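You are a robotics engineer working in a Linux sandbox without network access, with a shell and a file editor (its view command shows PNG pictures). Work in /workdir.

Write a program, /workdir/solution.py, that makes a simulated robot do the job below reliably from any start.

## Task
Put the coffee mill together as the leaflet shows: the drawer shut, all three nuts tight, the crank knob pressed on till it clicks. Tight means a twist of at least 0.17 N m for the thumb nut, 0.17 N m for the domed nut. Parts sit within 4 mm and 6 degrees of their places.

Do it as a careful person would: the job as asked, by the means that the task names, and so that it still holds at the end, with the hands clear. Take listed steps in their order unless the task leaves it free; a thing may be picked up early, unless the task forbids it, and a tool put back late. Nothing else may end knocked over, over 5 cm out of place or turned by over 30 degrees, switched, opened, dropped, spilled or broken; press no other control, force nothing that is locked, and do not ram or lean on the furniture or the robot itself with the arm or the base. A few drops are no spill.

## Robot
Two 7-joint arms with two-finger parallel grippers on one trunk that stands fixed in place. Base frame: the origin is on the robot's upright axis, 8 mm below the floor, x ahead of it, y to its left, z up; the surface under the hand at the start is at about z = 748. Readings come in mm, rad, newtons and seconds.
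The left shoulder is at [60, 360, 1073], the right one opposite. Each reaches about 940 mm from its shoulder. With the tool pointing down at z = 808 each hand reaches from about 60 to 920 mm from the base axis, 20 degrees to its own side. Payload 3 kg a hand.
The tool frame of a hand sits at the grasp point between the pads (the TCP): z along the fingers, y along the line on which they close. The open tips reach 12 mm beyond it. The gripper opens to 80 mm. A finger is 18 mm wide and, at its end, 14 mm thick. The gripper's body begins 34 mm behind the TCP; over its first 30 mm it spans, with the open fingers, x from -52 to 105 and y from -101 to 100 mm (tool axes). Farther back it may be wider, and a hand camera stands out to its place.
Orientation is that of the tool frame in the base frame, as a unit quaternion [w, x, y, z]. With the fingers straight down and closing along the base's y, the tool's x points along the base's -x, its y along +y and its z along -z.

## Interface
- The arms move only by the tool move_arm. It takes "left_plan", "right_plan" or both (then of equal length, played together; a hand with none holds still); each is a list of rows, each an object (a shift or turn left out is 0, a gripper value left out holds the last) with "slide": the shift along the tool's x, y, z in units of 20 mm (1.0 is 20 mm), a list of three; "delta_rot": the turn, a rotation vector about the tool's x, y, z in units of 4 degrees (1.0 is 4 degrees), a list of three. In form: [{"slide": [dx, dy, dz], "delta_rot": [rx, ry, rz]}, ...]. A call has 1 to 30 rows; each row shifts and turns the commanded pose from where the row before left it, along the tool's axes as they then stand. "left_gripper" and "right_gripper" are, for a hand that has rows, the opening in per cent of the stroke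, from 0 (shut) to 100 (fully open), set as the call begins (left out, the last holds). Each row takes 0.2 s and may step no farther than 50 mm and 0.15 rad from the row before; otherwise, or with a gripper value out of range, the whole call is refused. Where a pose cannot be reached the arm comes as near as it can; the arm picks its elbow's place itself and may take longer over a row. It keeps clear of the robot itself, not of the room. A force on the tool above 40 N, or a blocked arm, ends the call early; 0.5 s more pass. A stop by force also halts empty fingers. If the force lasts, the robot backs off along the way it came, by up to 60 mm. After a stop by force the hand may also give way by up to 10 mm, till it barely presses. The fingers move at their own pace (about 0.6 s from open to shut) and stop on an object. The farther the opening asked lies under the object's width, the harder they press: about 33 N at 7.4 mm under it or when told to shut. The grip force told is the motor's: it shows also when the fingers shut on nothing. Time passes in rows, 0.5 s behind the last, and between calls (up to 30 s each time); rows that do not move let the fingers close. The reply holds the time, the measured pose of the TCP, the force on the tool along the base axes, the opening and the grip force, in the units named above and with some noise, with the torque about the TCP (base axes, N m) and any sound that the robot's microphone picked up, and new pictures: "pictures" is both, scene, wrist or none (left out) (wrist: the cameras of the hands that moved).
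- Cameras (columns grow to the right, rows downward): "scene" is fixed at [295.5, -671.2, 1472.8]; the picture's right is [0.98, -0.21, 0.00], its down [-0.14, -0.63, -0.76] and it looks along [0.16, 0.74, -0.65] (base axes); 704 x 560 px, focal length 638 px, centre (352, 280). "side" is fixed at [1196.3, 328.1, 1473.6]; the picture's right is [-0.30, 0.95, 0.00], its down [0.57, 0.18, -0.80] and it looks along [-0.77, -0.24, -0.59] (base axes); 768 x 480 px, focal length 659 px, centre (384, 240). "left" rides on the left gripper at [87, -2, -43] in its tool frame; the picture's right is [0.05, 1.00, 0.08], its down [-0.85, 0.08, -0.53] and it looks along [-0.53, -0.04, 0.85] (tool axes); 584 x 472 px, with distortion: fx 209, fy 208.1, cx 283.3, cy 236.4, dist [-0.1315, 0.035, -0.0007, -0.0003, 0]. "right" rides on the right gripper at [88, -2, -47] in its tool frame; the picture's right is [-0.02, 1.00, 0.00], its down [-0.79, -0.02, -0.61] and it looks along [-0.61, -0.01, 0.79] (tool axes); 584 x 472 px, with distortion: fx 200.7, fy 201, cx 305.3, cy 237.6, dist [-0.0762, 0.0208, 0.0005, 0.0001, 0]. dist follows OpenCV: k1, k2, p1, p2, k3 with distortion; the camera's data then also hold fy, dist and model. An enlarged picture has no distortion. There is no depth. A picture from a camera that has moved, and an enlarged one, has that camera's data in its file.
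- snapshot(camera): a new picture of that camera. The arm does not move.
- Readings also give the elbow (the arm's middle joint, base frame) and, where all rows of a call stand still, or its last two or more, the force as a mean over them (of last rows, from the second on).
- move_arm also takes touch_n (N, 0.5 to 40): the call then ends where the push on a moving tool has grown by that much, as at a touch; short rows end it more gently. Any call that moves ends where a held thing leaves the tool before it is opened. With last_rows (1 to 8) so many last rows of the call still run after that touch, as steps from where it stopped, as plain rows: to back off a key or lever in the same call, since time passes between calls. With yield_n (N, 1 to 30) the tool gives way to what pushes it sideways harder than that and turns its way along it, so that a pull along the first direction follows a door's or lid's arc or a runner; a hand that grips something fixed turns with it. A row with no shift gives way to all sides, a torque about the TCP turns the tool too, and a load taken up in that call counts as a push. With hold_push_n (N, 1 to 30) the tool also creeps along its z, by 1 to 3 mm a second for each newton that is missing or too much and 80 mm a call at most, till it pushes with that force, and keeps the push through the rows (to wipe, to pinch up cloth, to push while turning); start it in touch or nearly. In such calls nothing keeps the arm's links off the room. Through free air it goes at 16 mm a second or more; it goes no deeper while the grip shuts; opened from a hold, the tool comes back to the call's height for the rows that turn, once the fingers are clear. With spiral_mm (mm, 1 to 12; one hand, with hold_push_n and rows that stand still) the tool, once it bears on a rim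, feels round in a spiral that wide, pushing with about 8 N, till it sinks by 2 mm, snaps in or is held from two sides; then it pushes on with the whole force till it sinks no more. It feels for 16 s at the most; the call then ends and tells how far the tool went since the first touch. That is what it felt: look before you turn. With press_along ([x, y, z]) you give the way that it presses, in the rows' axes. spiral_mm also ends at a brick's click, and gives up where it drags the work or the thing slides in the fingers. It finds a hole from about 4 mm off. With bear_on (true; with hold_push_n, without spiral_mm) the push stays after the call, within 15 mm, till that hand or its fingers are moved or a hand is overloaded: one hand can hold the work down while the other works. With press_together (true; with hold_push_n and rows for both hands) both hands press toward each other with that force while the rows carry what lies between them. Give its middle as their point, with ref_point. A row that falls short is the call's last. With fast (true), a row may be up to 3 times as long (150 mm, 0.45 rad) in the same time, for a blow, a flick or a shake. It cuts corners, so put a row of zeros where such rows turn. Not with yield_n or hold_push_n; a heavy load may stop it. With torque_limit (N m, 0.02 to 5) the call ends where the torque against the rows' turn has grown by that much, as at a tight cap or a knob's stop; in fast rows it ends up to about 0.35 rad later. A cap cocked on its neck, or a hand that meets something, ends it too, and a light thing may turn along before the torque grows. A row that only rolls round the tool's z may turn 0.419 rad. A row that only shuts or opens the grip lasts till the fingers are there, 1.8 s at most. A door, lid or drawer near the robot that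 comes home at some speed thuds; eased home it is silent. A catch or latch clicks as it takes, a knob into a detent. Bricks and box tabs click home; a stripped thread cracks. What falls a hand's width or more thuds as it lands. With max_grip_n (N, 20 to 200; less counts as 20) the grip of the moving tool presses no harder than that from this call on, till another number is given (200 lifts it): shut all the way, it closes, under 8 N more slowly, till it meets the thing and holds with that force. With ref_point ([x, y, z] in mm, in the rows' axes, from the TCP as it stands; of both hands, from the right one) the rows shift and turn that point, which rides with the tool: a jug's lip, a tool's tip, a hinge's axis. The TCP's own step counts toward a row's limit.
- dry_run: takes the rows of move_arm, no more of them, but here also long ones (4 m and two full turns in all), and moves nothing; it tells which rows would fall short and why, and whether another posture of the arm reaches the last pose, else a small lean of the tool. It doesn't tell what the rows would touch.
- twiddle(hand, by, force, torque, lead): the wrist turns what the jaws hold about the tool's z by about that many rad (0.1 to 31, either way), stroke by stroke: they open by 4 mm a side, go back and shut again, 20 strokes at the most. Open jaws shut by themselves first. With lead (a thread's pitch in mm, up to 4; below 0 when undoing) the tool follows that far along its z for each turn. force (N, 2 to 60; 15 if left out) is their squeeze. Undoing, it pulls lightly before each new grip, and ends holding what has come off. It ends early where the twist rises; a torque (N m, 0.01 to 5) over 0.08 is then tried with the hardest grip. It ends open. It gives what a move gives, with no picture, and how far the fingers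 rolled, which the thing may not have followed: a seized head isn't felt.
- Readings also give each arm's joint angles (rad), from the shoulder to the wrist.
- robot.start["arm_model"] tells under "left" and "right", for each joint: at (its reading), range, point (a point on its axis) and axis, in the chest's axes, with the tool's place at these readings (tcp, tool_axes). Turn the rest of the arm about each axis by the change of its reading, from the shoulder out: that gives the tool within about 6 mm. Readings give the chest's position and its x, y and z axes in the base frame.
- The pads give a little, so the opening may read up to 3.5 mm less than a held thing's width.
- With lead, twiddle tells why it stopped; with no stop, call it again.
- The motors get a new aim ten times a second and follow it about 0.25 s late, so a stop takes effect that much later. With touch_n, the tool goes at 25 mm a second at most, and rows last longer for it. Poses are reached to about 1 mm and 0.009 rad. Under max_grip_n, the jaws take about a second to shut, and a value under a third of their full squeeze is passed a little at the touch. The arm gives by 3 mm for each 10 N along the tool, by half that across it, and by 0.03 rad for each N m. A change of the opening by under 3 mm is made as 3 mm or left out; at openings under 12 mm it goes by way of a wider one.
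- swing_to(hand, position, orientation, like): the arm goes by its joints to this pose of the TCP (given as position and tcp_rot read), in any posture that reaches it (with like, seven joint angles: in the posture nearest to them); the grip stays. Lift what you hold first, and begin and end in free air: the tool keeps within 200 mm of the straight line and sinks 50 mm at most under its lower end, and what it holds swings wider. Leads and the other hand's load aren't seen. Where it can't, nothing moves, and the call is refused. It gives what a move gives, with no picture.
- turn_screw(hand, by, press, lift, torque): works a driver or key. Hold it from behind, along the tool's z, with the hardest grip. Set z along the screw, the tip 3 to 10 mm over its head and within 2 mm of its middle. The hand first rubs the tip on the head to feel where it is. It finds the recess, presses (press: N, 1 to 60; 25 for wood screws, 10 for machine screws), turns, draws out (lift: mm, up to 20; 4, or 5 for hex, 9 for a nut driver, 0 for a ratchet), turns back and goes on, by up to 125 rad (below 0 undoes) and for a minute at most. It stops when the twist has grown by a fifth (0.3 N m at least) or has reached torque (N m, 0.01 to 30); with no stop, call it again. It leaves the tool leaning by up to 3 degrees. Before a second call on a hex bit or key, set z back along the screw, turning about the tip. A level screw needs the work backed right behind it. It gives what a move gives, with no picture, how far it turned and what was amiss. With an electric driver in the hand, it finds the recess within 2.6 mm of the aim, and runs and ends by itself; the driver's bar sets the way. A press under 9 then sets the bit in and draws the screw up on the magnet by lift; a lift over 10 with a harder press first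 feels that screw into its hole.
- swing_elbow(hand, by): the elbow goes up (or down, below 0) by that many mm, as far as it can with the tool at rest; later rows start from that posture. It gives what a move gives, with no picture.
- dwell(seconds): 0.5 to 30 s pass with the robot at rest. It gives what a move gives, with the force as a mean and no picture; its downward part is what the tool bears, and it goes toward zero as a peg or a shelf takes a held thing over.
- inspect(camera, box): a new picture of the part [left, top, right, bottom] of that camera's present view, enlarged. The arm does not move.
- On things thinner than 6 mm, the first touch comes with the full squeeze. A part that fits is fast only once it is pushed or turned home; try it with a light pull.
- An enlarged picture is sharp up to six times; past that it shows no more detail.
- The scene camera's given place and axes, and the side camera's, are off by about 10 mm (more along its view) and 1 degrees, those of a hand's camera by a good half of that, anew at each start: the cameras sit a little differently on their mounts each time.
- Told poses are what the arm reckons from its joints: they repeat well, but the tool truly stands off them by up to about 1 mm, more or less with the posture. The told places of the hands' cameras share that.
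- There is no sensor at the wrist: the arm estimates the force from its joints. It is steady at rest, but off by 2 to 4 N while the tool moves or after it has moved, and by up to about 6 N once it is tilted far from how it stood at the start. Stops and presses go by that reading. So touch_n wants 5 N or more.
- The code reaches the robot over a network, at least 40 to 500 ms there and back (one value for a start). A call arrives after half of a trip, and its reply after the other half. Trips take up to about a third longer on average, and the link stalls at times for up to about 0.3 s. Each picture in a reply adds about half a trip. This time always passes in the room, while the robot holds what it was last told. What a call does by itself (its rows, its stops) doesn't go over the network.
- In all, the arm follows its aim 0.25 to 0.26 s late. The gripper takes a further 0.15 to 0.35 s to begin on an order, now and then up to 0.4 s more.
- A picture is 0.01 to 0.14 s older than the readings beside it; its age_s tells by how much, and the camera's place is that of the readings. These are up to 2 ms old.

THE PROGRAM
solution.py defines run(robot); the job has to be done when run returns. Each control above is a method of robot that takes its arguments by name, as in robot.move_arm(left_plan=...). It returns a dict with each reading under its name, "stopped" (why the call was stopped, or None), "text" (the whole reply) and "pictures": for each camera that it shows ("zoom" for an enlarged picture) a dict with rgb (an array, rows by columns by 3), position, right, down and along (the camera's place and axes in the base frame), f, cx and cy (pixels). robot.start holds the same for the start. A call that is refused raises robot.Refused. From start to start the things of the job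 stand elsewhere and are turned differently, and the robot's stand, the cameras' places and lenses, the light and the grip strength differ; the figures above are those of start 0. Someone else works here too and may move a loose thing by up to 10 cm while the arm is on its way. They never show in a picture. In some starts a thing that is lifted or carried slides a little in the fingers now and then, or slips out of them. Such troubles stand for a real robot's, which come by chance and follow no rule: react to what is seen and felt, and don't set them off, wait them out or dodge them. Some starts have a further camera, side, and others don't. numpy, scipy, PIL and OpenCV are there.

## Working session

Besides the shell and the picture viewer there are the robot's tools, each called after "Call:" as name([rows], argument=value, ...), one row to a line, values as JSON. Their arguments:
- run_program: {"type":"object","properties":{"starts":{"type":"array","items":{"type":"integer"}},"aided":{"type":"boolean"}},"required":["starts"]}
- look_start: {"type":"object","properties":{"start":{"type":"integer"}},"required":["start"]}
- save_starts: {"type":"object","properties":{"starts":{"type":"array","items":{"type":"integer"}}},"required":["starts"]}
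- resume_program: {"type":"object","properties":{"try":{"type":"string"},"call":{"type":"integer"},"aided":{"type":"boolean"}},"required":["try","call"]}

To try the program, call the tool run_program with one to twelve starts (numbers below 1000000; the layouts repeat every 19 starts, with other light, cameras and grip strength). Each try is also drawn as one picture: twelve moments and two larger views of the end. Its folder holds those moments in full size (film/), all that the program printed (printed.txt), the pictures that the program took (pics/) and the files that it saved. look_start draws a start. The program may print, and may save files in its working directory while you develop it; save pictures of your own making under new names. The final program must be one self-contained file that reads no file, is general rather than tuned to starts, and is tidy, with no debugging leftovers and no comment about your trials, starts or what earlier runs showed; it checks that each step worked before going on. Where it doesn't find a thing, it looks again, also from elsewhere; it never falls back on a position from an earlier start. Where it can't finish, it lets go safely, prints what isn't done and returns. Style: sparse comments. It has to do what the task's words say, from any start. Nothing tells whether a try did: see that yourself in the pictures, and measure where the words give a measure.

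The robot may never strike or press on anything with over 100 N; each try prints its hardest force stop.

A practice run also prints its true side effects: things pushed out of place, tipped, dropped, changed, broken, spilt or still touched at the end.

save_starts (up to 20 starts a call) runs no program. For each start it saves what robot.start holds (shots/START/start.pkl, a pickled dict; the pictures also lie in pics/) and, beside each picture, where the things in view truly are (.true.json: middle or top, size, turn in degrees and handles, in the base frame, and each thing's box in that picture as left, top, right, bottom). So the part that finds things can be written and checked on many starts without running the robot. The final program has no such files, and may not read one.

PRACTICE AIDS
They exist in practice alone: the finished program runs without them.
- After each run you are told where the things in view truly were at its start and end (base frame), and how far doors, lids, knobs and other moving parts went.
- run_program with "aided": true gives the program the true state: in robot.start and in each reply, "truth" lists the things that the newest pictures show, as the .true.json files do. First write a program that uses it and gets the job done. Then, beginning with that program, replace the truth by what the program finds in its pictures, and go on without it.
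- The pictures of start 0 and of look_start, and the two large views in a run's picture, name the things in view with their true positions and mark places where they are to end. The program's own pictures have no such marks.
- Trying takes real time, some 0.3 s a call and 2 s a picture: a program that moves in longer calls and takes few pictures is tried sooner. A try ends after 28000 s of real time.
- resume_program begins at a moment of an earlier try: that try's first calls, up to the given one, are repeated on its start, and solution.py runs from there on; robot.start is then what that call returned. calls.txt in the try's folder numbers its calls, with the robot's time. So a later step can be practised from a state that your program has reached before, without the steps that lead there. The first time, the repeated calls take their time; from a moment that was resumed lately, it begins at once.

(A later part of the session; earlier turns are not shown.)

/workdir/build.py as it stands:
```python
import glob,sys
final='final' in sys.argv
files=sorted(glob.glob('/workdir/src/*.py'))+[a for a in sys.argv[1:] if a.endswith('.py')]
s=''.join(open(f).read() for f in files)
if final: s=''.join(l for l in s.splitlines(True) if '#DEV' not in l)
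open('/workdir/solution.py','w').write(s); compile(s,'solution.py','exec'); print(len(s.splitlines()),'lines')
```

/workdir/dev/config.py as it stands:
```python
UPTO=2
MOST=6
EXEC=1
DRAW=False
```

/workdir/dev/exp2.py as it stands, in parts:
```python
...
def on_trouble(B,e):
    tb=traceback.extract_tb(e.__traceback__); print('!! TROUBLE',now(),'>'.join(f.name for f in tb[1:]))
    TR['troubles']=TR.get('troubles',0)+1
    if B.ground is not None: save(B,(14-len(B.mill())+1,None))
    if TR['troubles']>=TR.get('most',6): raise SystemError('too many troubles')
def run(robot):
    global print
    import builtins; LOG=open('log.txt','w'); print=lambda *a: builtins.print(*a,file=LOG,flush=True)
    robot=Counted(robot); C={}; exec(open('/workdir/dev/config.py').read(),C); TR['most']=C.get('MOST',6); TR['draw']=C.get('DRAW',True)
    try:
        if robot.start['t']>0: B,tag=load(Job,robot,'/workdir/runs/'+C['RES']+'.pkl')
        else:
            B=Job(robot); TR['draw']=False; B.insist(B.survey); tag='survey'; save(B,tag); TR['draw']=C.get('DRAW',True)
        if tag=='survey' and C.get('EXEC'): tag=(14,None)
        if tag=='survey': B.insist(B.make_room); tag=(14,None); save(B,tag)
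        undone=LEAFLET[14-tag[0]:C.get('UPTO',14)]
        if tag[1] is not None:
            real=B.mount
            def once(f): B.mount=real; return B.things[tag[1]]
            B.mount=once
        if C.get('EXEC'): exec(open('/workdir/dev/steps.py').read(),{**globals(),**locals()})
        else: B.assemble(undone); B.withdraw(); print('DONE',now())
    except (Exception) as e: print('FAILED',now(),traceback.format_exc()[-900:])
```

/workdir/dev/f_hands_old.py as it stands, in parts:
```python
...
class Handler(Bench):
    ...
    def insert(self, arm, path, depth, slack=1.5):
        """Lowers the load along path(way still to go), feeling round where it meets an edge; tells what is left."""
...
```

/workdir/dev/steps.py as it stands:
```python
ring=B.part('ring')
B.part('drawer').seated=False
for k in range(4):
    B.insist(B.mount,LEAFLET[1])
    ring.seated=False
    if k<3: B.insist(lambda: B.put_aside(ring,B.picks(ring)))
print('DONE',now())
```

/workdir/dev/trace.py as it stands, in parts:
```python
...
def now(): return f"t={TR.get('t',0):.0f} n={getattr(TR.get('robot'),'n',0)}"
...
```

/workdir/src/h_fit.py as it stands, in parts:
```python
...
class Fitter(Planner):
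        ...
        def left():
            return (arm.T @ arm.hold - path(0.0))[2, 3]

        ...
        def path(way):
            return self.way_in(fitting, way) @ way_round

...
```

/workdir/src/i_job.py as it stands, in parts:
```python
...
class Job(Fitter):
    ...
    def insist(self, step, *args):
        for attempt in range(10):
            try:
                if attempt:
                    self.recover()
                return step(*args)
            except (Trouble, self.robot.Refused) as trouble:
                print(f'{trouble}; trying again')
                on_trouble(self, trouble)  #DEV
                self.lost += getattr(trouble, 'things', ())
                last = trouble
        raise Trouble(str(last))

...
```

Call:
run_program(starts=[53,64,60,52], aided=true)

```text
start 53: the program ran to its end; ended at 490 s after 282 calls; force stops 0; side effects: none; picture: runs/038_start53/film.png
truly, at the start (base frame, mm): mill case middle [535.0, 180.0, 818.0], turned -66.0 degrees; grounds drawer middle [426.0, 335.0, 761.0], turned 79.0 degrees; burr ring middle [663.0, 472.0, 755.0], turned 140.0 degrees; burr spindle middle [665.0, 365.0, 807.0], turned 16.0 degrees; bean hopper middle [462.0, 465.0, 762.0], turned 102.0 degrees; bridge bar middle [637.0, 38.0, 756.0], turned -78.0 degrees; half lid middle [595.0, -167.0, 750.0], turned -124.0 degrees; half lid middle [448.0, -97.0, 750.0], turned 137.0 degrees; spacer sleeve middle [659.0, 210.0, 745.0], turned -33.0 degrees; setting ring middle [391.0, 86.0, 742.0], turned 130.0 degrees; crank arm middle [736.0, -155.0, 751.0], turned -61.0 degrees; thumb nut middle [444.0, 117.0, 745.0], turned -115.0 degrees; thumb nut middle [481.0, 35.0, 745.0], turned -107.0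 degrees; domed nut middle [707.0, -189.0, 748.0], turned 127.0 degrees; crank knob middle [348.0, -8.0, 752.0], turned -47.0 degrees; spindle holder middle [543.0, 389.0, 750.0], turned -46.0 degrees
truly, at the end (base frame, mm): mill case middle [535.0, 180.0, 818.0], turned -66.0 degrees; grounds drawer middle [426.0, 335.0, 761.0], turned 79.0 degrees; burr ring middle [535.0, 180.0, 827.0], turned -156.0 degrees; burr spindle middle [665.0, 365.0, 807.0], turned 16.0 degrees; bean hopper middle [462.0, 465.0, 762.0], turned 102.0 degrees; bridge bar middle [637.0, 38.0, 756.0], turned -78.0 degrees; half lid middle [595.0, -167.0, 750.0], turned -124.0 degrees; half lid middle [448.0, -97.0, 750.0], turned 137.0 degrees; spacer sleeve middle [659.0, 210.0, 745.0], turned -33.0 degrees; setting ring middle [391.0, 86.0, 742.0], turned 130.0 degrees; crank arm middle [736.0, -155.0, 751.0], turned -61.0 degrees; thumb nut middle [444.0, 117.0, 745.0], turned -115.0 degrees; thumb nut middle [481.0, 35.0, 745.0], turned -107.0 degrees; domed nut middle [707.0, -189.0, 748.0], turned 127.0 degrees; crank knob middle [348.0, -8.0, 752.0], turned -47.0 degrees; parts rest middle [611.0, 33.0, 746.0], turned -78.0 degrees

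start 64: the program ran to its end; ended at 360 s after 228 calls; force stops 0; side effects: none; picture: runs/038_start64/film.png
truly, at the start (base frame, mm): mill case middle [615.0, 67.0, 816.0], turned 161.0 degrees; grounds drawer middle [403.0, 168.0, 759.0], turned 65.0 degrees; burr ring middle [731.0, 357.0, 752.0], turned -26.0 degrees; burr spindle middle [648.0, 384.0, 805.0], turned 67.0 degrees; bean hopper middle [366.0, 326.0, 759.0], turned -172.0 degrees; bridge bar middle [645.0, -127.0, 753.0], turned -94.0 degrees; half lid middle [615.0, -312.0, 748.0], turned -156.0 degrees; half lid middle [526.0, -354.0, 748.0], turned -109.0 degrees; spacer sleeve middle [341.0, -16.0, 742.0], turned 109.0 degrees; setting ring middle [437.0, -51.0, 740.0], turned -75.0 degrees; crank arm middle [354.0, -339.0, 748.0], turned 123.0 degrees; thumb nut middle [714.0, -188.0, 742.0], turned 5.0 degrees; thumb nut middle [380.0, -327.0, 742.0], turned 94.0 degrees; domed nut middle [526.0, 133.0, 745.0], turned 178.0 degrees; crank knob middle [443.0, -225.0, 750.0], turned -95.0 degrees; spindle holder middle [564.0, 233.0, 747.0], turned -126.0 degrees
truly, at the end (base frame, mm): mill case middle [615.0, 67.0, 816.0], turned 161.0 degrees; grounds drawer middle [403.0, 168.0, 759.0], turned 65.0 degrees; burr ring middle [616.0, 67.0, 826.0], turned -48.0 degrees; burr spindle middle [648.0, 384.0, 805.0], turned 67.0 degrees; bean hopper middle [366.0, 326.0, 759.0], turned -172.0 degrees; bridge bar middle [645.0, -127.0, 753.0], turned -94.0 degrees; half lid middle [615.0, -312.0, 748.0], turned -156.0 degrees; half lid middle [526.0, -354.0, 748.0], turned -109.0 degrees; spacer sleeve middle [341.0, -16.0, 742.0], turned 109.0 degrees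; setting ring middle [437.0, -51.0, 740.0], turned -75.0 degrees; crank arm middle [354.0, -339.0, 748.0], turned 123.0 degrees; thumb nut middle [714.0, -188.0, 742.0], turned 5.0 degrees; thumb nut middle [380.0, -327.0, 742.0], turned 94.0 degrees; domed nut middle [526.0, 133.0, 745.0], turned 178.0 degrees; crank knob middle [443.0, -225.0, 750.0], turned -95.0 degrees; spindle holder middle [564.0, 233.0, 747.0], turned -126.0 degrees

start 60: the program ran to its end; ended at 391 s after 233 calls; force stops 0; side effects: none; picture: runs/038_start60/film.png
truly, at the start (base frame, mm): mill case middle [460.0, 325.0, 813.0], turned -102.0 degrees; grounds drawer middle [272.0, 669.0, 756.0], turned 169.0 degrees; burr ring middle [613.0, 344.0, 749.0], turned -152.0 degrees; burr spindle middle [615.0, 576.0, 802.0], turned 170.0 degrees; bean hopper middle [345.0, 489.0, 756.0], turned 49.0 degrees; bridge bar middle [607.0, 143.0, 750.0], turned -83.0 degrees; half lid middle [423.0, -77.0, 745.0], turned 4.0 degrees; half lid middle [552.0, -156.0, 745.0], turned -99.0 degrees; spacer sleeve middle [733.0, 41.0, 739.0], turned -136.0 degrees; setting ring middle [486.0, 189.0, 737.0], turned 119.0 degrees; crank arm middle [327.0, 319.0, 745.0], turned 60.0 degrees; thumb nut middle [639.0, -32.0, 739.0], turned -95.0 degrees; thumb nut middle [678.0, 218.0, 739.0], turned 165.0 degrees; domed nut middle [357.0, 69.0, 742.0], turned 177.0 degrees; crank knob middle [550.0, 0.0, 747.0], turned -4.0 degrees; parts rest middle [581.0, 140.0, 739.0], turned -83.0 degrees
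truly, at the end (base frame, mm): mill case middle [460.0, 325.0, 813.0], turned -102.0 degrees; grounds drawer middle [272.0, 669.0, 756.0], turned 169.0 degrees; burr ring middle [460.0, 324.0, 823.0], turned -72.0 degrees; burr spindle middle [615.0, 576.0, 802.0], turned 170.0 degrees; bean hopper middle [345.0, 489.0, 756.0], turned 49.0 degrees; bridge bar middle [607.0, 143.0, 750.0], turned -83.0 degrees; half lid middle [423.0, -77.0, 745.0], turned 4.0 degrees; half lid middle [552.0, -156.0, 745.0], turned -99.0 degrees; spacer sleeve middle [733.0, 41.0, 739.0], turned -136.0 degrees; setting ring middle [486.0, 189.0, 737.0], turned 119.0 degrees; crank arm middle [327.0, 319.0, 745.0], turned 60.0 degrees; thumb nut middle [639.0, -32.0, 739.0], turned -95.0 degrees; thumb nut middle [678.0, 218.0, 739.0], turned 165.0 degrees; domed nut middle [357.0, 69.0, 742.0], turned 177.0 degrees; crank knob middle [550.0, 0.0, 747.0], turned -4.0 degrees; parts rest middle [581.0, 140.0, 739.0], turned -83.0 degrees

start 52: the program ran to its end; ended at 367 s after 236 calls; force stops 0; side effects: none; picture: runs/038_start52/film.png
truly, at the start (base frame, mm): mill case middle [628.0, 105.0, 817.0], turned 39.0 degrees; grounds drawer middle [555.0, 347.0, 757.0], turned -12.0 degrees; burr ring middle [696.0, 363.0, 750.0], turned 96.0 degrees; burr spindle middle [380.0, 267.0, 806.0], turned -179.0 degrees; bean hopper middle [457.0, 124.0, 757.0], turned -93.0 degrees; bridge bar middle [682.0, -81.0, 750.0], turned -89.0 degrees; half lid middle [539.0, -244.0, 745.0], turned 164.0 degrees; half lid middle [877.0, -125.0, 745.0], turned -41.0 degrees; spacer sleeve middle [803.0, -31.0, 740.0], turned 61.0 degrees; setting ring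 middle [455.0, -18.0, 737.0], turned -144.0 degrees; crank arm middle [520.0, -103.0, 746.0], turned 102.0 degrees; thumb nut middle [442.0, -122.0, 740.0], turned 23.0 degrees; thumb nut middle [726.0, -237.0, 740.0], turned 69.0 degrees; domed nut middle [643.0, -333.0, 743.0], turned 55.0 degrees; crank knob middle [777.0, -336.0, 747.0], turned 62.0 degrees; spindle holder middle [679.0, 278.0, 745.0], turned -84.0 degrees
truly, at the end (base frame, mm): mill case middle [628.0, 105.0, 817.0], turned 39.0 degrees; grounds drawer middle [555.0, 347.0, 757.0], turned -12.0 degrees; burr ring middle [628.0, 104.0, 827.0], turned 51.0 degrees; burr spindle middle [380.0, 267.0, 806.0], turned -179.0 degrees; bean hopper middle [457.0, 124.0, 757.0], turned -93.0 degrees; bridge bar middle [682.0, -81.0, 750.0], turned -89.0 degrees; half lid middle [539.0, -244.0, 745.0], turned 164.0 degrees; half lid middle [877.0, -125.0, 745.0], turned -41.0 degrees; spacer sleeve middle [803.0, -31.0, 740.0], turned 61.0 degrees; setting ring middle [455.0, -18.0, 737.0], turned -144.0 degrees; crank arm middle [520.0, -103.0, 746.0], turned 102.0 degrees; thumb nut middle [442.0, -122.0, 740.0], turned 23.0 degrees; thumb nut middle [726.0, -237.0, 740.0], turned 69.0 degrees; domed nut middle [643.0, -333.0, 743.0], turned 55.0 degrees; crank knob middle [777.0, -336.0, 747.0], turned 62.0 degrees; spindle holder middle [679.0, 278.0, 745.0], turned -84.0 degrees
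```

```bash
cd /workdir; for s in 53 64 60 52; do echo "=== $s"; grep -h "trying again\|TROUBLE\|FAILED\|DONE\|mounted\|down to" runs/038_start$s/log.txt | cut -c1-140; done
```

```text
=== 53
the left arm stopped: stopped in row 5 (left hand): the held thing left the tool; the commanded pose is now the measured one; trying again
!! TROUBLE t=144 n=82 mount>put_on>line_up>travel>fly>go
  down to 0.11 1.0 [-1.15  0.38  0.01] [-0.3 -0.9  3. ] t=250 n=143
 mounted ring [0.48 0.72 0.07] t=256 n=149
  down to 0.58 1.0 [-0.56  0.01 -0.  ] [ 0.  -0.6  2.4] t=325 n=186
 mounted ring [-0.    0.65  0.4 ] t=330 n=192
  down to 0.44 0.9999999999999999 [-0.5  -0.17 -0.  ] [ 0.3 -1.4  1.6] t=403 n=231
 mounted ring [0.26 0.41 0.22] t=409 n=237
  down to 0.06 1.0 [-0.75  0.28 -0.01] [ 1.5 -1.7  4.5] t=483 n=276
 mounted ring [-0.16  0.78  0.51] t=489 n=282
DONE t=489 n=282
=== 64
  down to 0.03 1.0000000000000002 [-1.1   0.15 -0.  ] [0.1 1.2 7.9] t=160 n=94
 mounted ring [0.36 0.61 0.15] t=166 n=100
  down to -0.1 1.0 [-1.29 -0.19  0.  ] [-1.4  1.   6.3] t=226 n=138
 mounted ring [0.03 1.24 0.39] t=232 n=144
  down to 0.39 1.0 [-0.93  0.39  0.  ] [-1.6  1.8  6.9] t=289 n=179
 mounted ring [0.37 1.   0.15] t=295 n=185
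  down to -0.06 1.0 [-0.55  0.27 -0.  ] [0.9 0.1 1.6] t=355 n=222
 mounted ring [0.18 1.   0.23] t=360 n=228
DONE t=360 n=228
=== 60
  down to -0.11 0.9999999999999999 [-0.32  0.08  0.  ] [-2.6 -1.3  5.9] t=173 n=94
 mounted ring [-0.31  1.06  0.8 ] t=179 n=100
  down to -0.18 1.0 [-0.36  0.02 -0.  ] [ 0.  -1.8  2.5] t=243 n=137
 mounted ring [0.05 0.72 0.52] t=248 n=143
  down to -0.11 0.9999999999999998 [-0.51  0.09 -0.  ] [-0.6 -0.4  8. ] t=314 n=182
 mounted ring [-0.46  1.1   0.89] t=320 n=188
  down to -0.33 1.0 [-0.36  0.15 -0.  ] [0.5 0.1 2.4] t=385 n=227
 mounted ring [-0.13  1.41  0.61] t=390 n=233
DONE t=390 n=233
=== 52
  down to 0.18 1.0 [-0.06  0.47  0.  ] [0.6 0.3 4.2] t=156 n=94
 mounted ring [0.01 0.48 0.55] t=162 n=100
  down to -0.4 0.9999999999999999 [ 0.19  0.28 -0.  ] [ 0.3 -0.5  5.4] t=224 n=140
 mounted ring [-0.08  0.1   0.61] t=229 n=146
  down to 0.17 0.9999999999999999 [-0.48  0.13 -0.  ] [0.3 0.1 4.6] t=292 n=184
 mounted ring [0.26 0.57 0.3 ] t=297 n=190
  down to 0.12 1.0 [-0.85 -0.09  0.01] [0.1 1.2 7.6] t=361 n=230
 mounted ring [0.01 0.73 0.49] t=366 n=236
DONE t=366 n=236
```

```bash
cd /workdir && cat > /tmp/e.py <<'E'
import sys; sys.path.insert(0,'/workdir/dev'); from ed import *
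sub("except (Trouble, self.robot.Refused) as trouble:","except Exception as trouble:")
sub("print('!! TROUBLE',now(),'>'.join(f.name for f in tb[1:]))","print('!! TROUBLE',now(),'>'.join(f.name for f in tb[1:]),'' if isinstance(e,Trouble) else f'BUG {e!r} line {tb[-1].lineno}')")
E
python3 /tmp/e.py; printf 'UPTO=14\nMOST=12\n' > dev/config.py; python3 build.py dev/trace.py dev/exp2.py
cat > dev/tr.sh <<'E'
#!/bin/bash
# troubles of a run
for d in /workdir/runs/$1_start*; do echo "=== ${d##*start}"; grep -h "trying again\|TROUBLE\|FAILED\|DONE\|^## " $d/log.txt | sed 's/; trying again//; s/the \(left\|right\) arm stopped: stopped in row [0-9]* ([a-z]* hand): the held thing left.*/SLIP/; s/!! TROUBLE//; s/mount>put_on>//' | cut -c1-130 | awk '{if ($0 ~ /^ t=/) print; else if ($0 ~ /^(DONE|FAILED|## )/) print; else printf "%s", $0}'; done
E
chmod +x dev/tr.sh; rm -rf runs/0[012]*/pics runs/0[012]*/film
```

```text
2535 lines
```

Call:
run_program(starts=[35,38,39,40,42,43,46,48], aided=true)

```text
start 35: the program ran to its end; ended at 1274 s after 631 calls; force stops 0; side effects: none; picture: runs/039_start35/film.png
truly, at the start (base frame, mm): mill case middle [620.0, 184.0, 817.0], turned -76.0 degrees; grounds drawer middle [474.0, 303.0, 758.0], turned -95.0 degrees; burr ring middle [684.0, 497.0, 751.0], turned 104.0 degrees; burr spindle middle [495.0, 168.0, 805.0], turned 82.0 degrees; bean hopper middle [549.0, 481.0, 759.0], turned 118.0 degrees; bridge bar middle [672.0, -37.0, 752.0], turned -50.0 degrees; half lid middle [512.0, -148.0, 747.0], turned -166.0 degrees; half lid middle [615.0, -210.0, 747.0], turned -12.0 degrees; spacer sleeve middle [618.0, 299.0, 741.0], turned 168.0 degrees; setting ring middle [788.0, -116.0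, 739.0], turned 152.0 degrees; crank arm middle [473.0, 20.0, 747.0], turned 96.0 degrees; thumb nut middle [522.0, 28.0, 741.0], turned -145.0 degrees; thumb nut middle [405.0, 191.0, 741.0], turned 177.0 degrees; domed nut middle [499.0, 79.0, 744.0], turned -121.0 degrees; crank knob middle [659.0, 76.0, 749.0], turned 12.0 degrees; spindle holder middle [618.0, 374.0, 746.0], turned 122.0 degrees
truly, at the end (base frame, mm): mill case middle [566.0, 182.0, 817.0], turned -121.0 degrees; grounds drawer middle [547.0, 193.0, 770.0], turned -121.0 degrees; burr ring middle [565.0, 182.0, 826.0], turned 59.0 degrees; burr spindle middle [566.0, 182.0, 860.0], turned 149.0 degrees; bean hopper middle [565.0, 182.0, 855.0], turned 56.0 degrees; bridge bar middle [566.0, 182.0, 883.0], turned -122.0 degrees; half lid middle [507.0, -172.0, 755.0], turned -172.0 degrees; half lid middle [592.0, 166.0, 885.0], turned -122.0 degrees; spacer sleeve middle [618.0, 299.0, 741.0], turned 168.0 degrees; setting ring middle [788.0, -116.0, 739.0], turned 152.0 degrees; crank arm middle [473.0, 20.0, 747.0], turned 96.0 degrees; thumb nut middle [534.0, 131.0, 893.0], turned 179.0 degrees; thumb nut middle [597.0, 233.0, 893.0], turned 84.0 degrees; domed nut middle [499.0, 79.0, 744.0], turned -121.0 degrees; crank knob middle [661.0, 69.0, 749.0], turned -51.0 degrees; parts rest middle [660.0, -43.0, 742.0], turned -55.0 degrees

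start 38: the program ran to its end; ended at 1982 s after 963 calls; force stops 0; side effects: none; picture: runs/039_start38/film.png
truly, at the start (base frame, mm): mill case middle [518.0, 129.0, 829.0], turned -87.0 degrees; grounds drawer middle [349.0, 480.0, 771.0], turned 56.0 degrees; burr ring middle [494.0, 494.0, 764.0], turned -21.0 degrees; burr spindle middle [474.0, 357.0, 818.0], turned 75.0 degrees; bean hopper middle [331.0, 234.0, 771.0], turned -78.0 degrees; bridge bar middle [586.0, -109.0, 765.0], turned -116.0 degrees; half lid middle [371.0, -138.0, 760.0], turned -104.0 degrees; half lid middle [730.0, -178.0, 760.0], turned -74.0 degrees; spacer sleeve middle [336.0, -11.0, 754.0], turned 142.0 degrees; setting ring middle [647.0, 134.0, 752.0], turned -1.0 degrees; crank arm middle [301.0, 41.0, 760.0], turned -98.0 degrees; thumb nut middle [667.0, 73.0, 754.0], turned 68.0 degrees; thumb nut middle [616.0, -193.0, 754.0], turned 39.0 degrees; domed nut middle [665.0, -218.0, 757.0], turned 74.0 degrees; crank knob middle [476.0, -273.0, 762.0], turned -137.0 degrees; spindle holder middle [489.0, 286.0, 759.0], turned -61.0 degrees
truly, at the end (base frame, mm): mill case middle [540.0, 129.0, 829.0], turned -73.0 degrees; grounds drawer middle [519.0, 124.0, 783.0], turned -73.0 degrees; burr ring middle [539.0, 129.0, 838.0], turned -32.0 degrees; burr spindle middle [539.0, 130.0, 872.0], turned 13.0 degrees; bean hopper middle [539.0, 129.0, 867.0], turned -92.0 degrees; bridge bar middle [540.0, 130.0, 895.0], turned -73.0 degrees; half lid middle [569.0, 138.0, 897.0], turned -73.0 degrees; half lid middle [510.0, 120.0, 897.0], turned 107.0 degrees; spacer sleeve middle [540.0, 130.0, 905.0], turned 57.0 degrees; setting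 ring middle [540.0, 130.0, 916.0], turned 15.0 degrees; crank arm middle [552.0, 90.0, 932.0], turned -72.0 degrees; thumb nut middle [557.0, 73.0, 905.0], turned 8.0 degrees; thumb nut middle [522.0, 186.0, 905.0], turned 61.0 degrees; domed nut middle [539.0, 130.0, 940.0], turned -100.0 degrees; crank knob middle [566.0, 48.0, 948.0], turned -104.0 degrees; spindle holder middle [489.0, 286.0, 759.0], turned -61.0 degrees

start 39: the program ran to its end; ended at 1506 s after 803 calls; force stops 0; side effects: none; picture: runs/039_start39/film.png
truly, at the start (base frame, mm): mill case middle [610.0, 125.0, 822.0], turned -95.0 degrees; grounds drawer middle [584.0, 478.0, 766.0], turned -170.0 degrees; burr ring middle [789.0, 188.0, 759.0], turned -124.0 degrees; burr spindle middle [560.0, 317.0, 811.0], turned 86.0 degrees; bean hopper middle [445.0, 126.0, 766.0], turned -29.0 degrees; bridge bar middle [718.0, -79.0, 760.0], turned -87.0 degrees; half lid middle [542.0, -227.0, 755.0], turned 30.0 degrees; half lid middle [477.0, -8.0, 755.0], turned 3.0 degrees; spacer sleeve middle [771.0, 118.0, 749.0], turned -163.0 degrees; setting ring middle [461.0, -62.0, 747.0], turned 29.0 degrees; crank arm middle [779.0, -23.0, 755.0], turned -58.0 degrees; thumb nut middle [565.0, -37.0, 749.0], turned 109.0 degrees; thumb nut middle [426.0, 237.0, 749.0], turned 125.0 degrees; domed nut middle [716.0, -251.0, 752.0], turned -141.0 degrees; crank knob middle [457.0, -261.0, 757.0], turned -90.0 degrees; parts rest middle [692.0, -81.0, 750.0], turned -87.0 degrees
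truly, at the end (base frame, mm): mill case middle [611.0, 125.0, 822.0], turned -95.0 degrees; grounds drawer middle [590.0, 128.0, 777.0], turned -95.0 degrees; burr ring middle [611.0, 125.0, 831.0], turned -140.0 degrees; burr spindle middle [611.0, 126.0, 863.0], turned 81.0 degrees; bean hopper middle [611.0, 126.0, 858.0], turned -2.0 degrees; bridge bar middle [611.0, 125.0, 885.0], turned -94.0 degrees; half lid middle [641.0, 123.0, 887.0], turned -95.0 degrees; half lid middle [581.0, 128.0, 887.0], turned 86.0 degrees; spacer sleeve middle [611.0, 125.0, 895.0], turned 119.0 degrees; setting ring middle [611.0, 125.0, 906.0], turned 82.0 degrees; crank arm middle [608.0, 85.0, 922.0], turned -94.0 degrees; thumb nut middle [616.0, 182.0, 895.0], turned -151.0 degrees; thumb nut middle [606.0, 68.0, 895.0], turned -151.0 degrees; domed nut middle [611.0, 125.0, 929.0], turned -166.0 degrees; crank knob middle [606.0, 42.0, 937.0], turned -111.0 degrees

start 40: the program ran to its end; ended at 1484 s after 796 calls; force stops 0; side effects: none; picture: runs/039_start40/film.png
truly, at the start (base frame, mm): mill case middle [587.0, 279.0, 817.0], turned 17.0 degrees; grounds drawer middle [388.0, 633.0, 757.0], turned 137.0 degrees; burr ring middle [619.0, 422.0, 750.0], turned -173.0 degrees; burr spindle middle [583.0, 497.0, 806.0], turned 70.0 degrees; bean hopper middle [303.0, 387.0, 758.0], turned 23.0 degrees; bridge bar middle [615.0, -17.0, 751.0], turned -90.0 degrees; half lid middle [350.0, -90.0, 746.0], turned 45.0 degrees; half lid middle [422.0, 60.0, 746.0], turned -24.0 degrees; spacer sleeve middle [321.0, 90.0, 740.0], turned 125.0 degrees; setting ring middle [373.0, 276.0, 737.0], turned -105.0 degrees; crank arm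 middle [606.0, -191.0, 746.0], turned -116.0 degrees; thumb nut middle [439.0, 199.0, 740.0], turned -102.0 degrees; thumb nut middle [324.0, -2.0, 740.0], turned -59.0 degrees; domed nut middle [363.0, 184.0, 743.0], turned 23.0 degrees; crank knob middle [617.0, 154.0, 748.0], turned -8.0 degrees; parts rest middle [597.0, -5.0, 740.0], turned -49.0 degrees
truly, at the end (base frame, mm): mill case middle [587.0, 281.0, 817.0], turned -28.0 degrees; grounds drawer middle [576.0, 262.0, 769.0], turned -28.0 degrees; burr ring middle [588.0, 281.0, 827.0], turned -143.0 degrees; burr spindle middle [587.0, 281.0, 862.0], turned 57.0 degrees; bean hopper middle [587.0, 282.0, 857.0], turned 52.0 degrees; bridge bar middle [587.0, 281.0, 886.0], turned -28.0 degrees; half lid middle [572.0, 252.0, 888.0], turned 151.0 degrees; half lid middle [602.0, 310.0, 888.0], turned -29.0 degrees; spacer sleeve middle [587.0, 281.0, 896.0], turned 139.0 degrees; setting ring middle [587.0, 281.0, 908.0], turned -121.0 degrees; crank arm middle [625.0, 261.0, 925.0], turned -28.0 degrees; thumb nut middle [641.0, 252.0, 896.0], turned -164.0 degrees; thumb nut middle [533.0, 310.0, 896.0], turned -122.0 degrees; domed nut middle [587.0, 281.0, 933.0], turned 137.0 degrees; crank knob middle [666.0, 239.0, 941.0], turned 147.0 degrees; spindle holder middle [506.0, 453.0, 745.0], turned -30.0 degrees

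start 42: the program ran to its end; ended at 1953 s after 1162 calls; force stops 0; side effects: none; picture: runs/039_start42/film.png
truly, at the start (base frame, mm): mill case middle [639.0, 319.0, 833.0], turned 3.0 degrees; grounds drawer middle [431.0, 212.0, 773.0], turned -33.0 degrees; burr ring middle [585.0, 566.0, 766.0], turned 1.0 degrees; burr spindle middle [595.0, 179.0, 822.0], turned -92.0 degrees; bean hopper middle [397.0, 615.0, 774.0], turned -15.0 degrees; bridge bar middle [661.0, 88.0, 767.0], turned -71.0 degrees; half lid middle [584.0, -120.0, 761.0], turned 4.0 degrees; half lid middle [424.0, -195.0, 761.0], turned 142.0 degrees; spacer sleeve middle [478.0, 350.0, 756.0], turned 138.0 degrees; setting ring middle [749.0, 91.0, 753.0], turned -89.0 degrees; crank arm middle [523.0, 82.0, 762.0], turned 155.0 degrees; thumb nut middle [346.0, 180.0, 756.0], turned -133.0 degrees; thumb nut middle [445.0, 64.0, 756.0], turned 39.0 degrees; domed nut middle [321.0, 341.0, 759.0], turned 61.0 degrees; crank knob middle [526.0, -6.0, 764.0], turned 50.0 degrees; spindle holder middle [541.0, 479.0, 761.0], turned -99.0 degrees
truly, at the end (base frame, mm): mill case middle [641.0, 320.0, 833.0], turned -86.0 degrees; grounds drawer middle [618.0, 319.0, 785.0], turned -86.0 degrees; burr ring middle [641.0, 320.0, 843.0], turned -10.0 degrees; burr spindle middle [641.0, 320.0, 878.0], turned -91.0 degrees; bean hopper middle [640.0, 320.0, 873.0], turned -101.0 degrees; bridge bar middle [641.0, 320.0, 902.0], turned -86.0 degrees; half lid middle [608.0, 317.0, 904.0], turned 95.0 degrees; half lid middle [673.0, 322.0, 904.0], turned -86.0 degrees; spacer sleeve middle [641.0, 320.0, 913.0], turned 118.0 degrees; setting ring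 middle [641.0, 320.0, 924.0], turned -90.0 degrees; crank arm middle [644.0, 277.0, 941.0], turned -86.0 degrees; thumb nut middle [637.0, 381.0, 913.0], turned -32.0 degrees; thumb nut middle [645.0, 258.0, 913.0], turned 138.0 degrees; domed nut middle [641.0, 320.0, 949.0], turned -93.0 degrees; crank knob middle [647.0, 231.0, 957.0], turned 165.0 degrees; spindle holder middle [541.0, 479.0, 761.0], turned -99.0 degrees

start 43: the program ran to its end; ended at 1717 s after 825 calls; force stops 0; side effects: none; picture: runs/039_start43/film.png
truly, at the start (base frame, mm): mill case middle [557.0, 62.0, 819.0], turned 22.0 degrees; grounds drawer middle [466.0, 265.0, 759.0], turned -46.0 degrees; burr ring middle [485.0, 464.0, 752.0], turned 44.0 degrees; burr spindle middle [643.0, 383.0, 808.0], turned -39.0 degrees; bean hopper middle [624.0, 503.0, 759.0], turned -94.0 degrees; bridge bar middle [633.0, -176.0, 752.0], turned -96.0 degrees; half lid middle [390.0, -334.0, 747.0], turned -109.0 degrees; half lid middle [540.0, -349.0, 747.0], turned 69.0 degrees; spacer sleeve middle [400.0, -28.0, 742.0], turned -178.0 degrees; setting ring middle [506.0, -96.0, 739.0], turned 6.0 degrees; crank arm middle [766.0, 61.0, 748.0], turned -64.0 degrees; thumb nut middle [568.0, -56.0, 742.0], turned -109.0 degrees; thumb nut middle [407.0, 122.0, 742.0], turned -41.0 degrees; domed nut middle [666.0, -374.0, 745.0], turned 118.0 degrees; crank knob middle [766.0, -33.0, 749.0], turned 119.0 degrees; parts rest middle [607.0, -173.0, 741.0], turned -96.0 degrees
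truly, at the end (base frame, mm): mill case middle [558.0, 120.0, 819.0], turned 37.0 degrees; grounds drawer middle [572.0, 103.0, 771.0], turned 37.0 degrees; burr ring middle [558.0, 120.0, 829.0], turned -24.0 degrees; burr spindle middle [558.0, 120.0, 864.0], turned -59.0 degrees; bean hopper middle [558.0, 121.0, 859.0], turned -133.0 degrees; bridge bar middle [558.0, 120.0, 888.0], turned -142.0 degrees; half lid middle [579.0, 94.0, 890.0], turned -143.0 degrees; half lid middle [539.0, 146.0, 890.0], turned 37.0 degrees; spacer sleeve middle [558.0, 120.0, 899.0], turned 168.0 degrees; setting ring middle [558.0, 120.0, 911.0], turned 33.0 degrees; crank arm middle [593.0, 146.0, 928.0], turned 37.0 degrees; thumb nut middle [509.0, 83.0, 899.0], turned 9.0 degrees; thumb nut middle [607.0, 158.0, 899.0], turned 12.0 degrees; domed nut middle [558.0, 120.0, 936.0], turned -139.0 degrees; crank knob middle [630.0, 174.0, 944.0], turned 118.0 degrees

start 46: the program ran to its end; ended at 2009 s after 1057 calls; force stops 0; side effects: wj mill knob is still touched; picture: runs/039_start46/film.png
truly, at the start (base frame, mm): mill case middle [712.0, 65.0, 814.0], turned 97.0 degrees; grounds drawer middle [416.0, 50.0, 756.0], turned 7.0 degrees; burr ring middle [609.0, 284.0, 748.0], turned 140.0 degrees; burr spindle middle [388.0, 272.0, 803.0], turned 132.0 degrees; bean hopper middle [497.0, 242.0, 756.0], turned 43.0 degrees; bridge bar middle [728.0, -148.0, 750.0], turned -73.0 degrees; half lid middle [705.0, -371.0, 744.0], turned -11.0 degrees; half lid middle [892.0, -157.0, 744.0], turned -33.0 degrees; spacer sleeve middle [597.0, -222.0, 739.0], turned 23.0 degrees; setting ring middle [834.0, -345.0, 736.0], turned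 -91.0 degrees; crank arm middle [562.0, -394.0, 745.0], turned -155.0 degrees; thumb nut middle [590.0, -138.0, 739.0], turned 133.0 degrees; thumb nut middle [631.0, -42.0, 739.0], turned 71.0 degrees; domed nut middle [500.0, -347.0, 742.0], turned -131.0 degrees; crank knob middle [473.0, -195.0, 746.0], turned 175.0 degrees; spindle holder middle [646.0, 207.0, 744.0], turned -76.0 degrees
truly, at the end (base frame, mm): mill case middle [636.0, 67.0, 814.0], turned -38.0 degrees; grounds drawer middle [623.0, 50.0, 767.0], turned -38.0 degrees; burr ring middle [637.0, 67.0, 824.0], turned 103.0 degrees; burr spindle middle [637.0, 67.0, 858.0], turned 50.0 degrees; bean hopper middle [638.0, 67.0, 852.0], turned 2.0 degrees; bridge bar middle [637.0, 67.0, 881.0], turned -38.0 degrees; half lid middle [656.0, 92.0, 883.0], turned -38.0 degrees; half lid middle [618.0, 42.0, 883.0], turned 142.0 degrees; spacer sleeve middle [637.0, 67.0, 891.0], turned 56.0 degrees; setting ring middle [637.0, 67.0, 903.0], turned -39.0 degrees; crank arm middle [672.0, 43.0, 919.0], turned -35.0 degrees; thumb nut middle [683.0, 30.0, 891.0], turned -58.0 degrees; thumb nut middle [590.0, 104.0, 891.0], turned -43.0 degrees; domed nut middle [637.0, 67.0, 927.0], turned -139.0 degrees; crank knob middle [706.0, 16.0, 959.0], turned -165.0 degrees; parts rest middle [723.0, -161.0, 739.0], turned -69.0 degrees

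start 48: the program ran to its end; ended at 1405 s after 737 calls; force stops 0; side effects: none; picture: runs/039_start48/film.png
truly, at the start (base frame, mm): 
truly, at the end (base frame, mm): mill case middle [612.0, 307.0, 818.0], turned -97.0 degrees; grounds drawer middle [591.0, 311.0, 773.0], turned -97.0 degrees; burr ring middle [612.0, 307.0, 828.0], turned -58.0 degrees; burr spindle middle [612.0, 308.0, 860.0], turned -101.0 degrees; bean hopper middle [612.0, 307.0, 855.0], turned -137.0 degrees; bridge bar middle [612.0, 307.0, 882.0], turned -97.0 degrees; half lid middle [642.0, 304.0, 884.0], turned -97.0 degrees; half lid middle [582.0, 311.0, 884.0], turned 83.0 degrees; spacer sleeve middle [612.0, 307.0, 892.0], turned 168.0 degrees; setting ring middle [612.0, 307.0, 903.0], turned -10.0 degrees; crank arm middle [608.0, 267.0, 919.0], turned -96.0 degrees; thumb nut middle [606.0, 250.0, 892.0], turned 40.0 degrees; thumb nut middle [619.0, 365.0, 892.0], turned -127.0 degrees; domed nut middle [612.0, 307.0, 927.0], turned -94.0 degrees; crank knob middle [604.0, 224.0, 934.0], turned 127.0 degrees
```

```bash
cd /workdir; dev/tr.sh 039
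```

```text
=== 35
SLIP t=953 n=474 line_up>travel>fly>go 
found no way to get at the lid t=1097 n=554 fetch>get_at 
found no place to look from t=1241 n=612 recover>find_again>find_anywhere>find_in>single_out>look_closer>look_at>vantage 
found no place to look from t=1250 n=615 recover>find_again>vantage 
found no place to look from t=1254 n=618 recover>find_again>vantage 
found no place to look from t=1260 n=621 recover>find_again>vantage 
found no place to look from t=1264 n=624 recover>find_again>vantage 
found no place to look from t=1269 n=627 recover>find_again>vantage 
found no place to look from t=1272 n=629 recover>find_again>vantage 
found no place to look from t=1274 n=631 recover>find_again>vantage 
FAILED t=1274 n=631 Traceback (most recent call last):
    else: B.assemble(undone); B.withdraw(); print('DONE',now())=== 38
SLIP t=174 n=83 make_room>move_in>put_aside>carry>travel>fly>go 
SLIP t=320 n=152 line_up>travel>fly>go 
the left arm stopped: out of reach t=411 n=185 fetch>carry>find_again>vantage>travel>fly>go 
the drawer is not where it was t=452 n=194 fetch>carry>take 
the drawer has turned in the fingers t=525 n=219 fetch>carry>check_hold 
the drawer has turned in the fingers t=582 n=250 fetch>carry>check_hold 
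the setting ring lies otherwise than it seemed to t=1537 n=717 fetch>take 
DONE t=1982 n=963
=== 39
the bridge is not in its place t=535 n=275 mount 
the domed nut is not where it was t=1173 n=618 fetch>take 
DONE t=1505 n=803
=== 40
DONE t=1484 n=796
=== 42
the hopper did not go in t=441 n=253 mount>put_on 
the hopper did not go in t=494 n=284 mount>put_on 
the hopper did not go in t=547 n=315 mount>put_on 
the hopper did not go in t=598 n=344 mount>put_on 
the hopper did not go in t=650 n=375 mount>put_on 
the bridge is not in its place t=757 n=446 mount 
the bridge is not in its place t=839 n=499 mount 
the bridge is not in its place t=919 n=549 mount 
the sleeve is not where it was t=1461 n=844 fetch>take 
DONE t=1954 n=1162
=== 43
DONE t=1717 n=825
=== 46
the drawer is not where it was t=246 n=121 fetch>take 
the hopper has slipped t=509 n=251 line_up>check_hold 
the hopper has slipped t=565 n=281 line_up>check_hold 
the bridge is not in its place t=730 n=377 mount 
the knob did not go in t=1749 n=901 mount>put_on 
the knob did not go in t=1802 n=932 mount>put_on 
the knob is not in its place t=1826 n=952 mount 
the mill is not where it was t=1862 n=973 line_up>sight_mill 
the mill is not where it was t=1898 n=994 line_up>sight_mill 
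the mill is not where it was t=1935 n=1015 line_up>sight_mill 
the mill is not where it was t=1972 n=1036 line_up>sight_mill 
the mill is not where it was t=2008 n=1057 line_up>sight_mill 
FAILED t=2008 n=1057 2, in line_up
    else: B.assemble(undone); B.withdraw(); print('DONE',now())=== 48
the lid is not where it was t=835 n=416 fetch>take 
DONE t=1405 n=737
```

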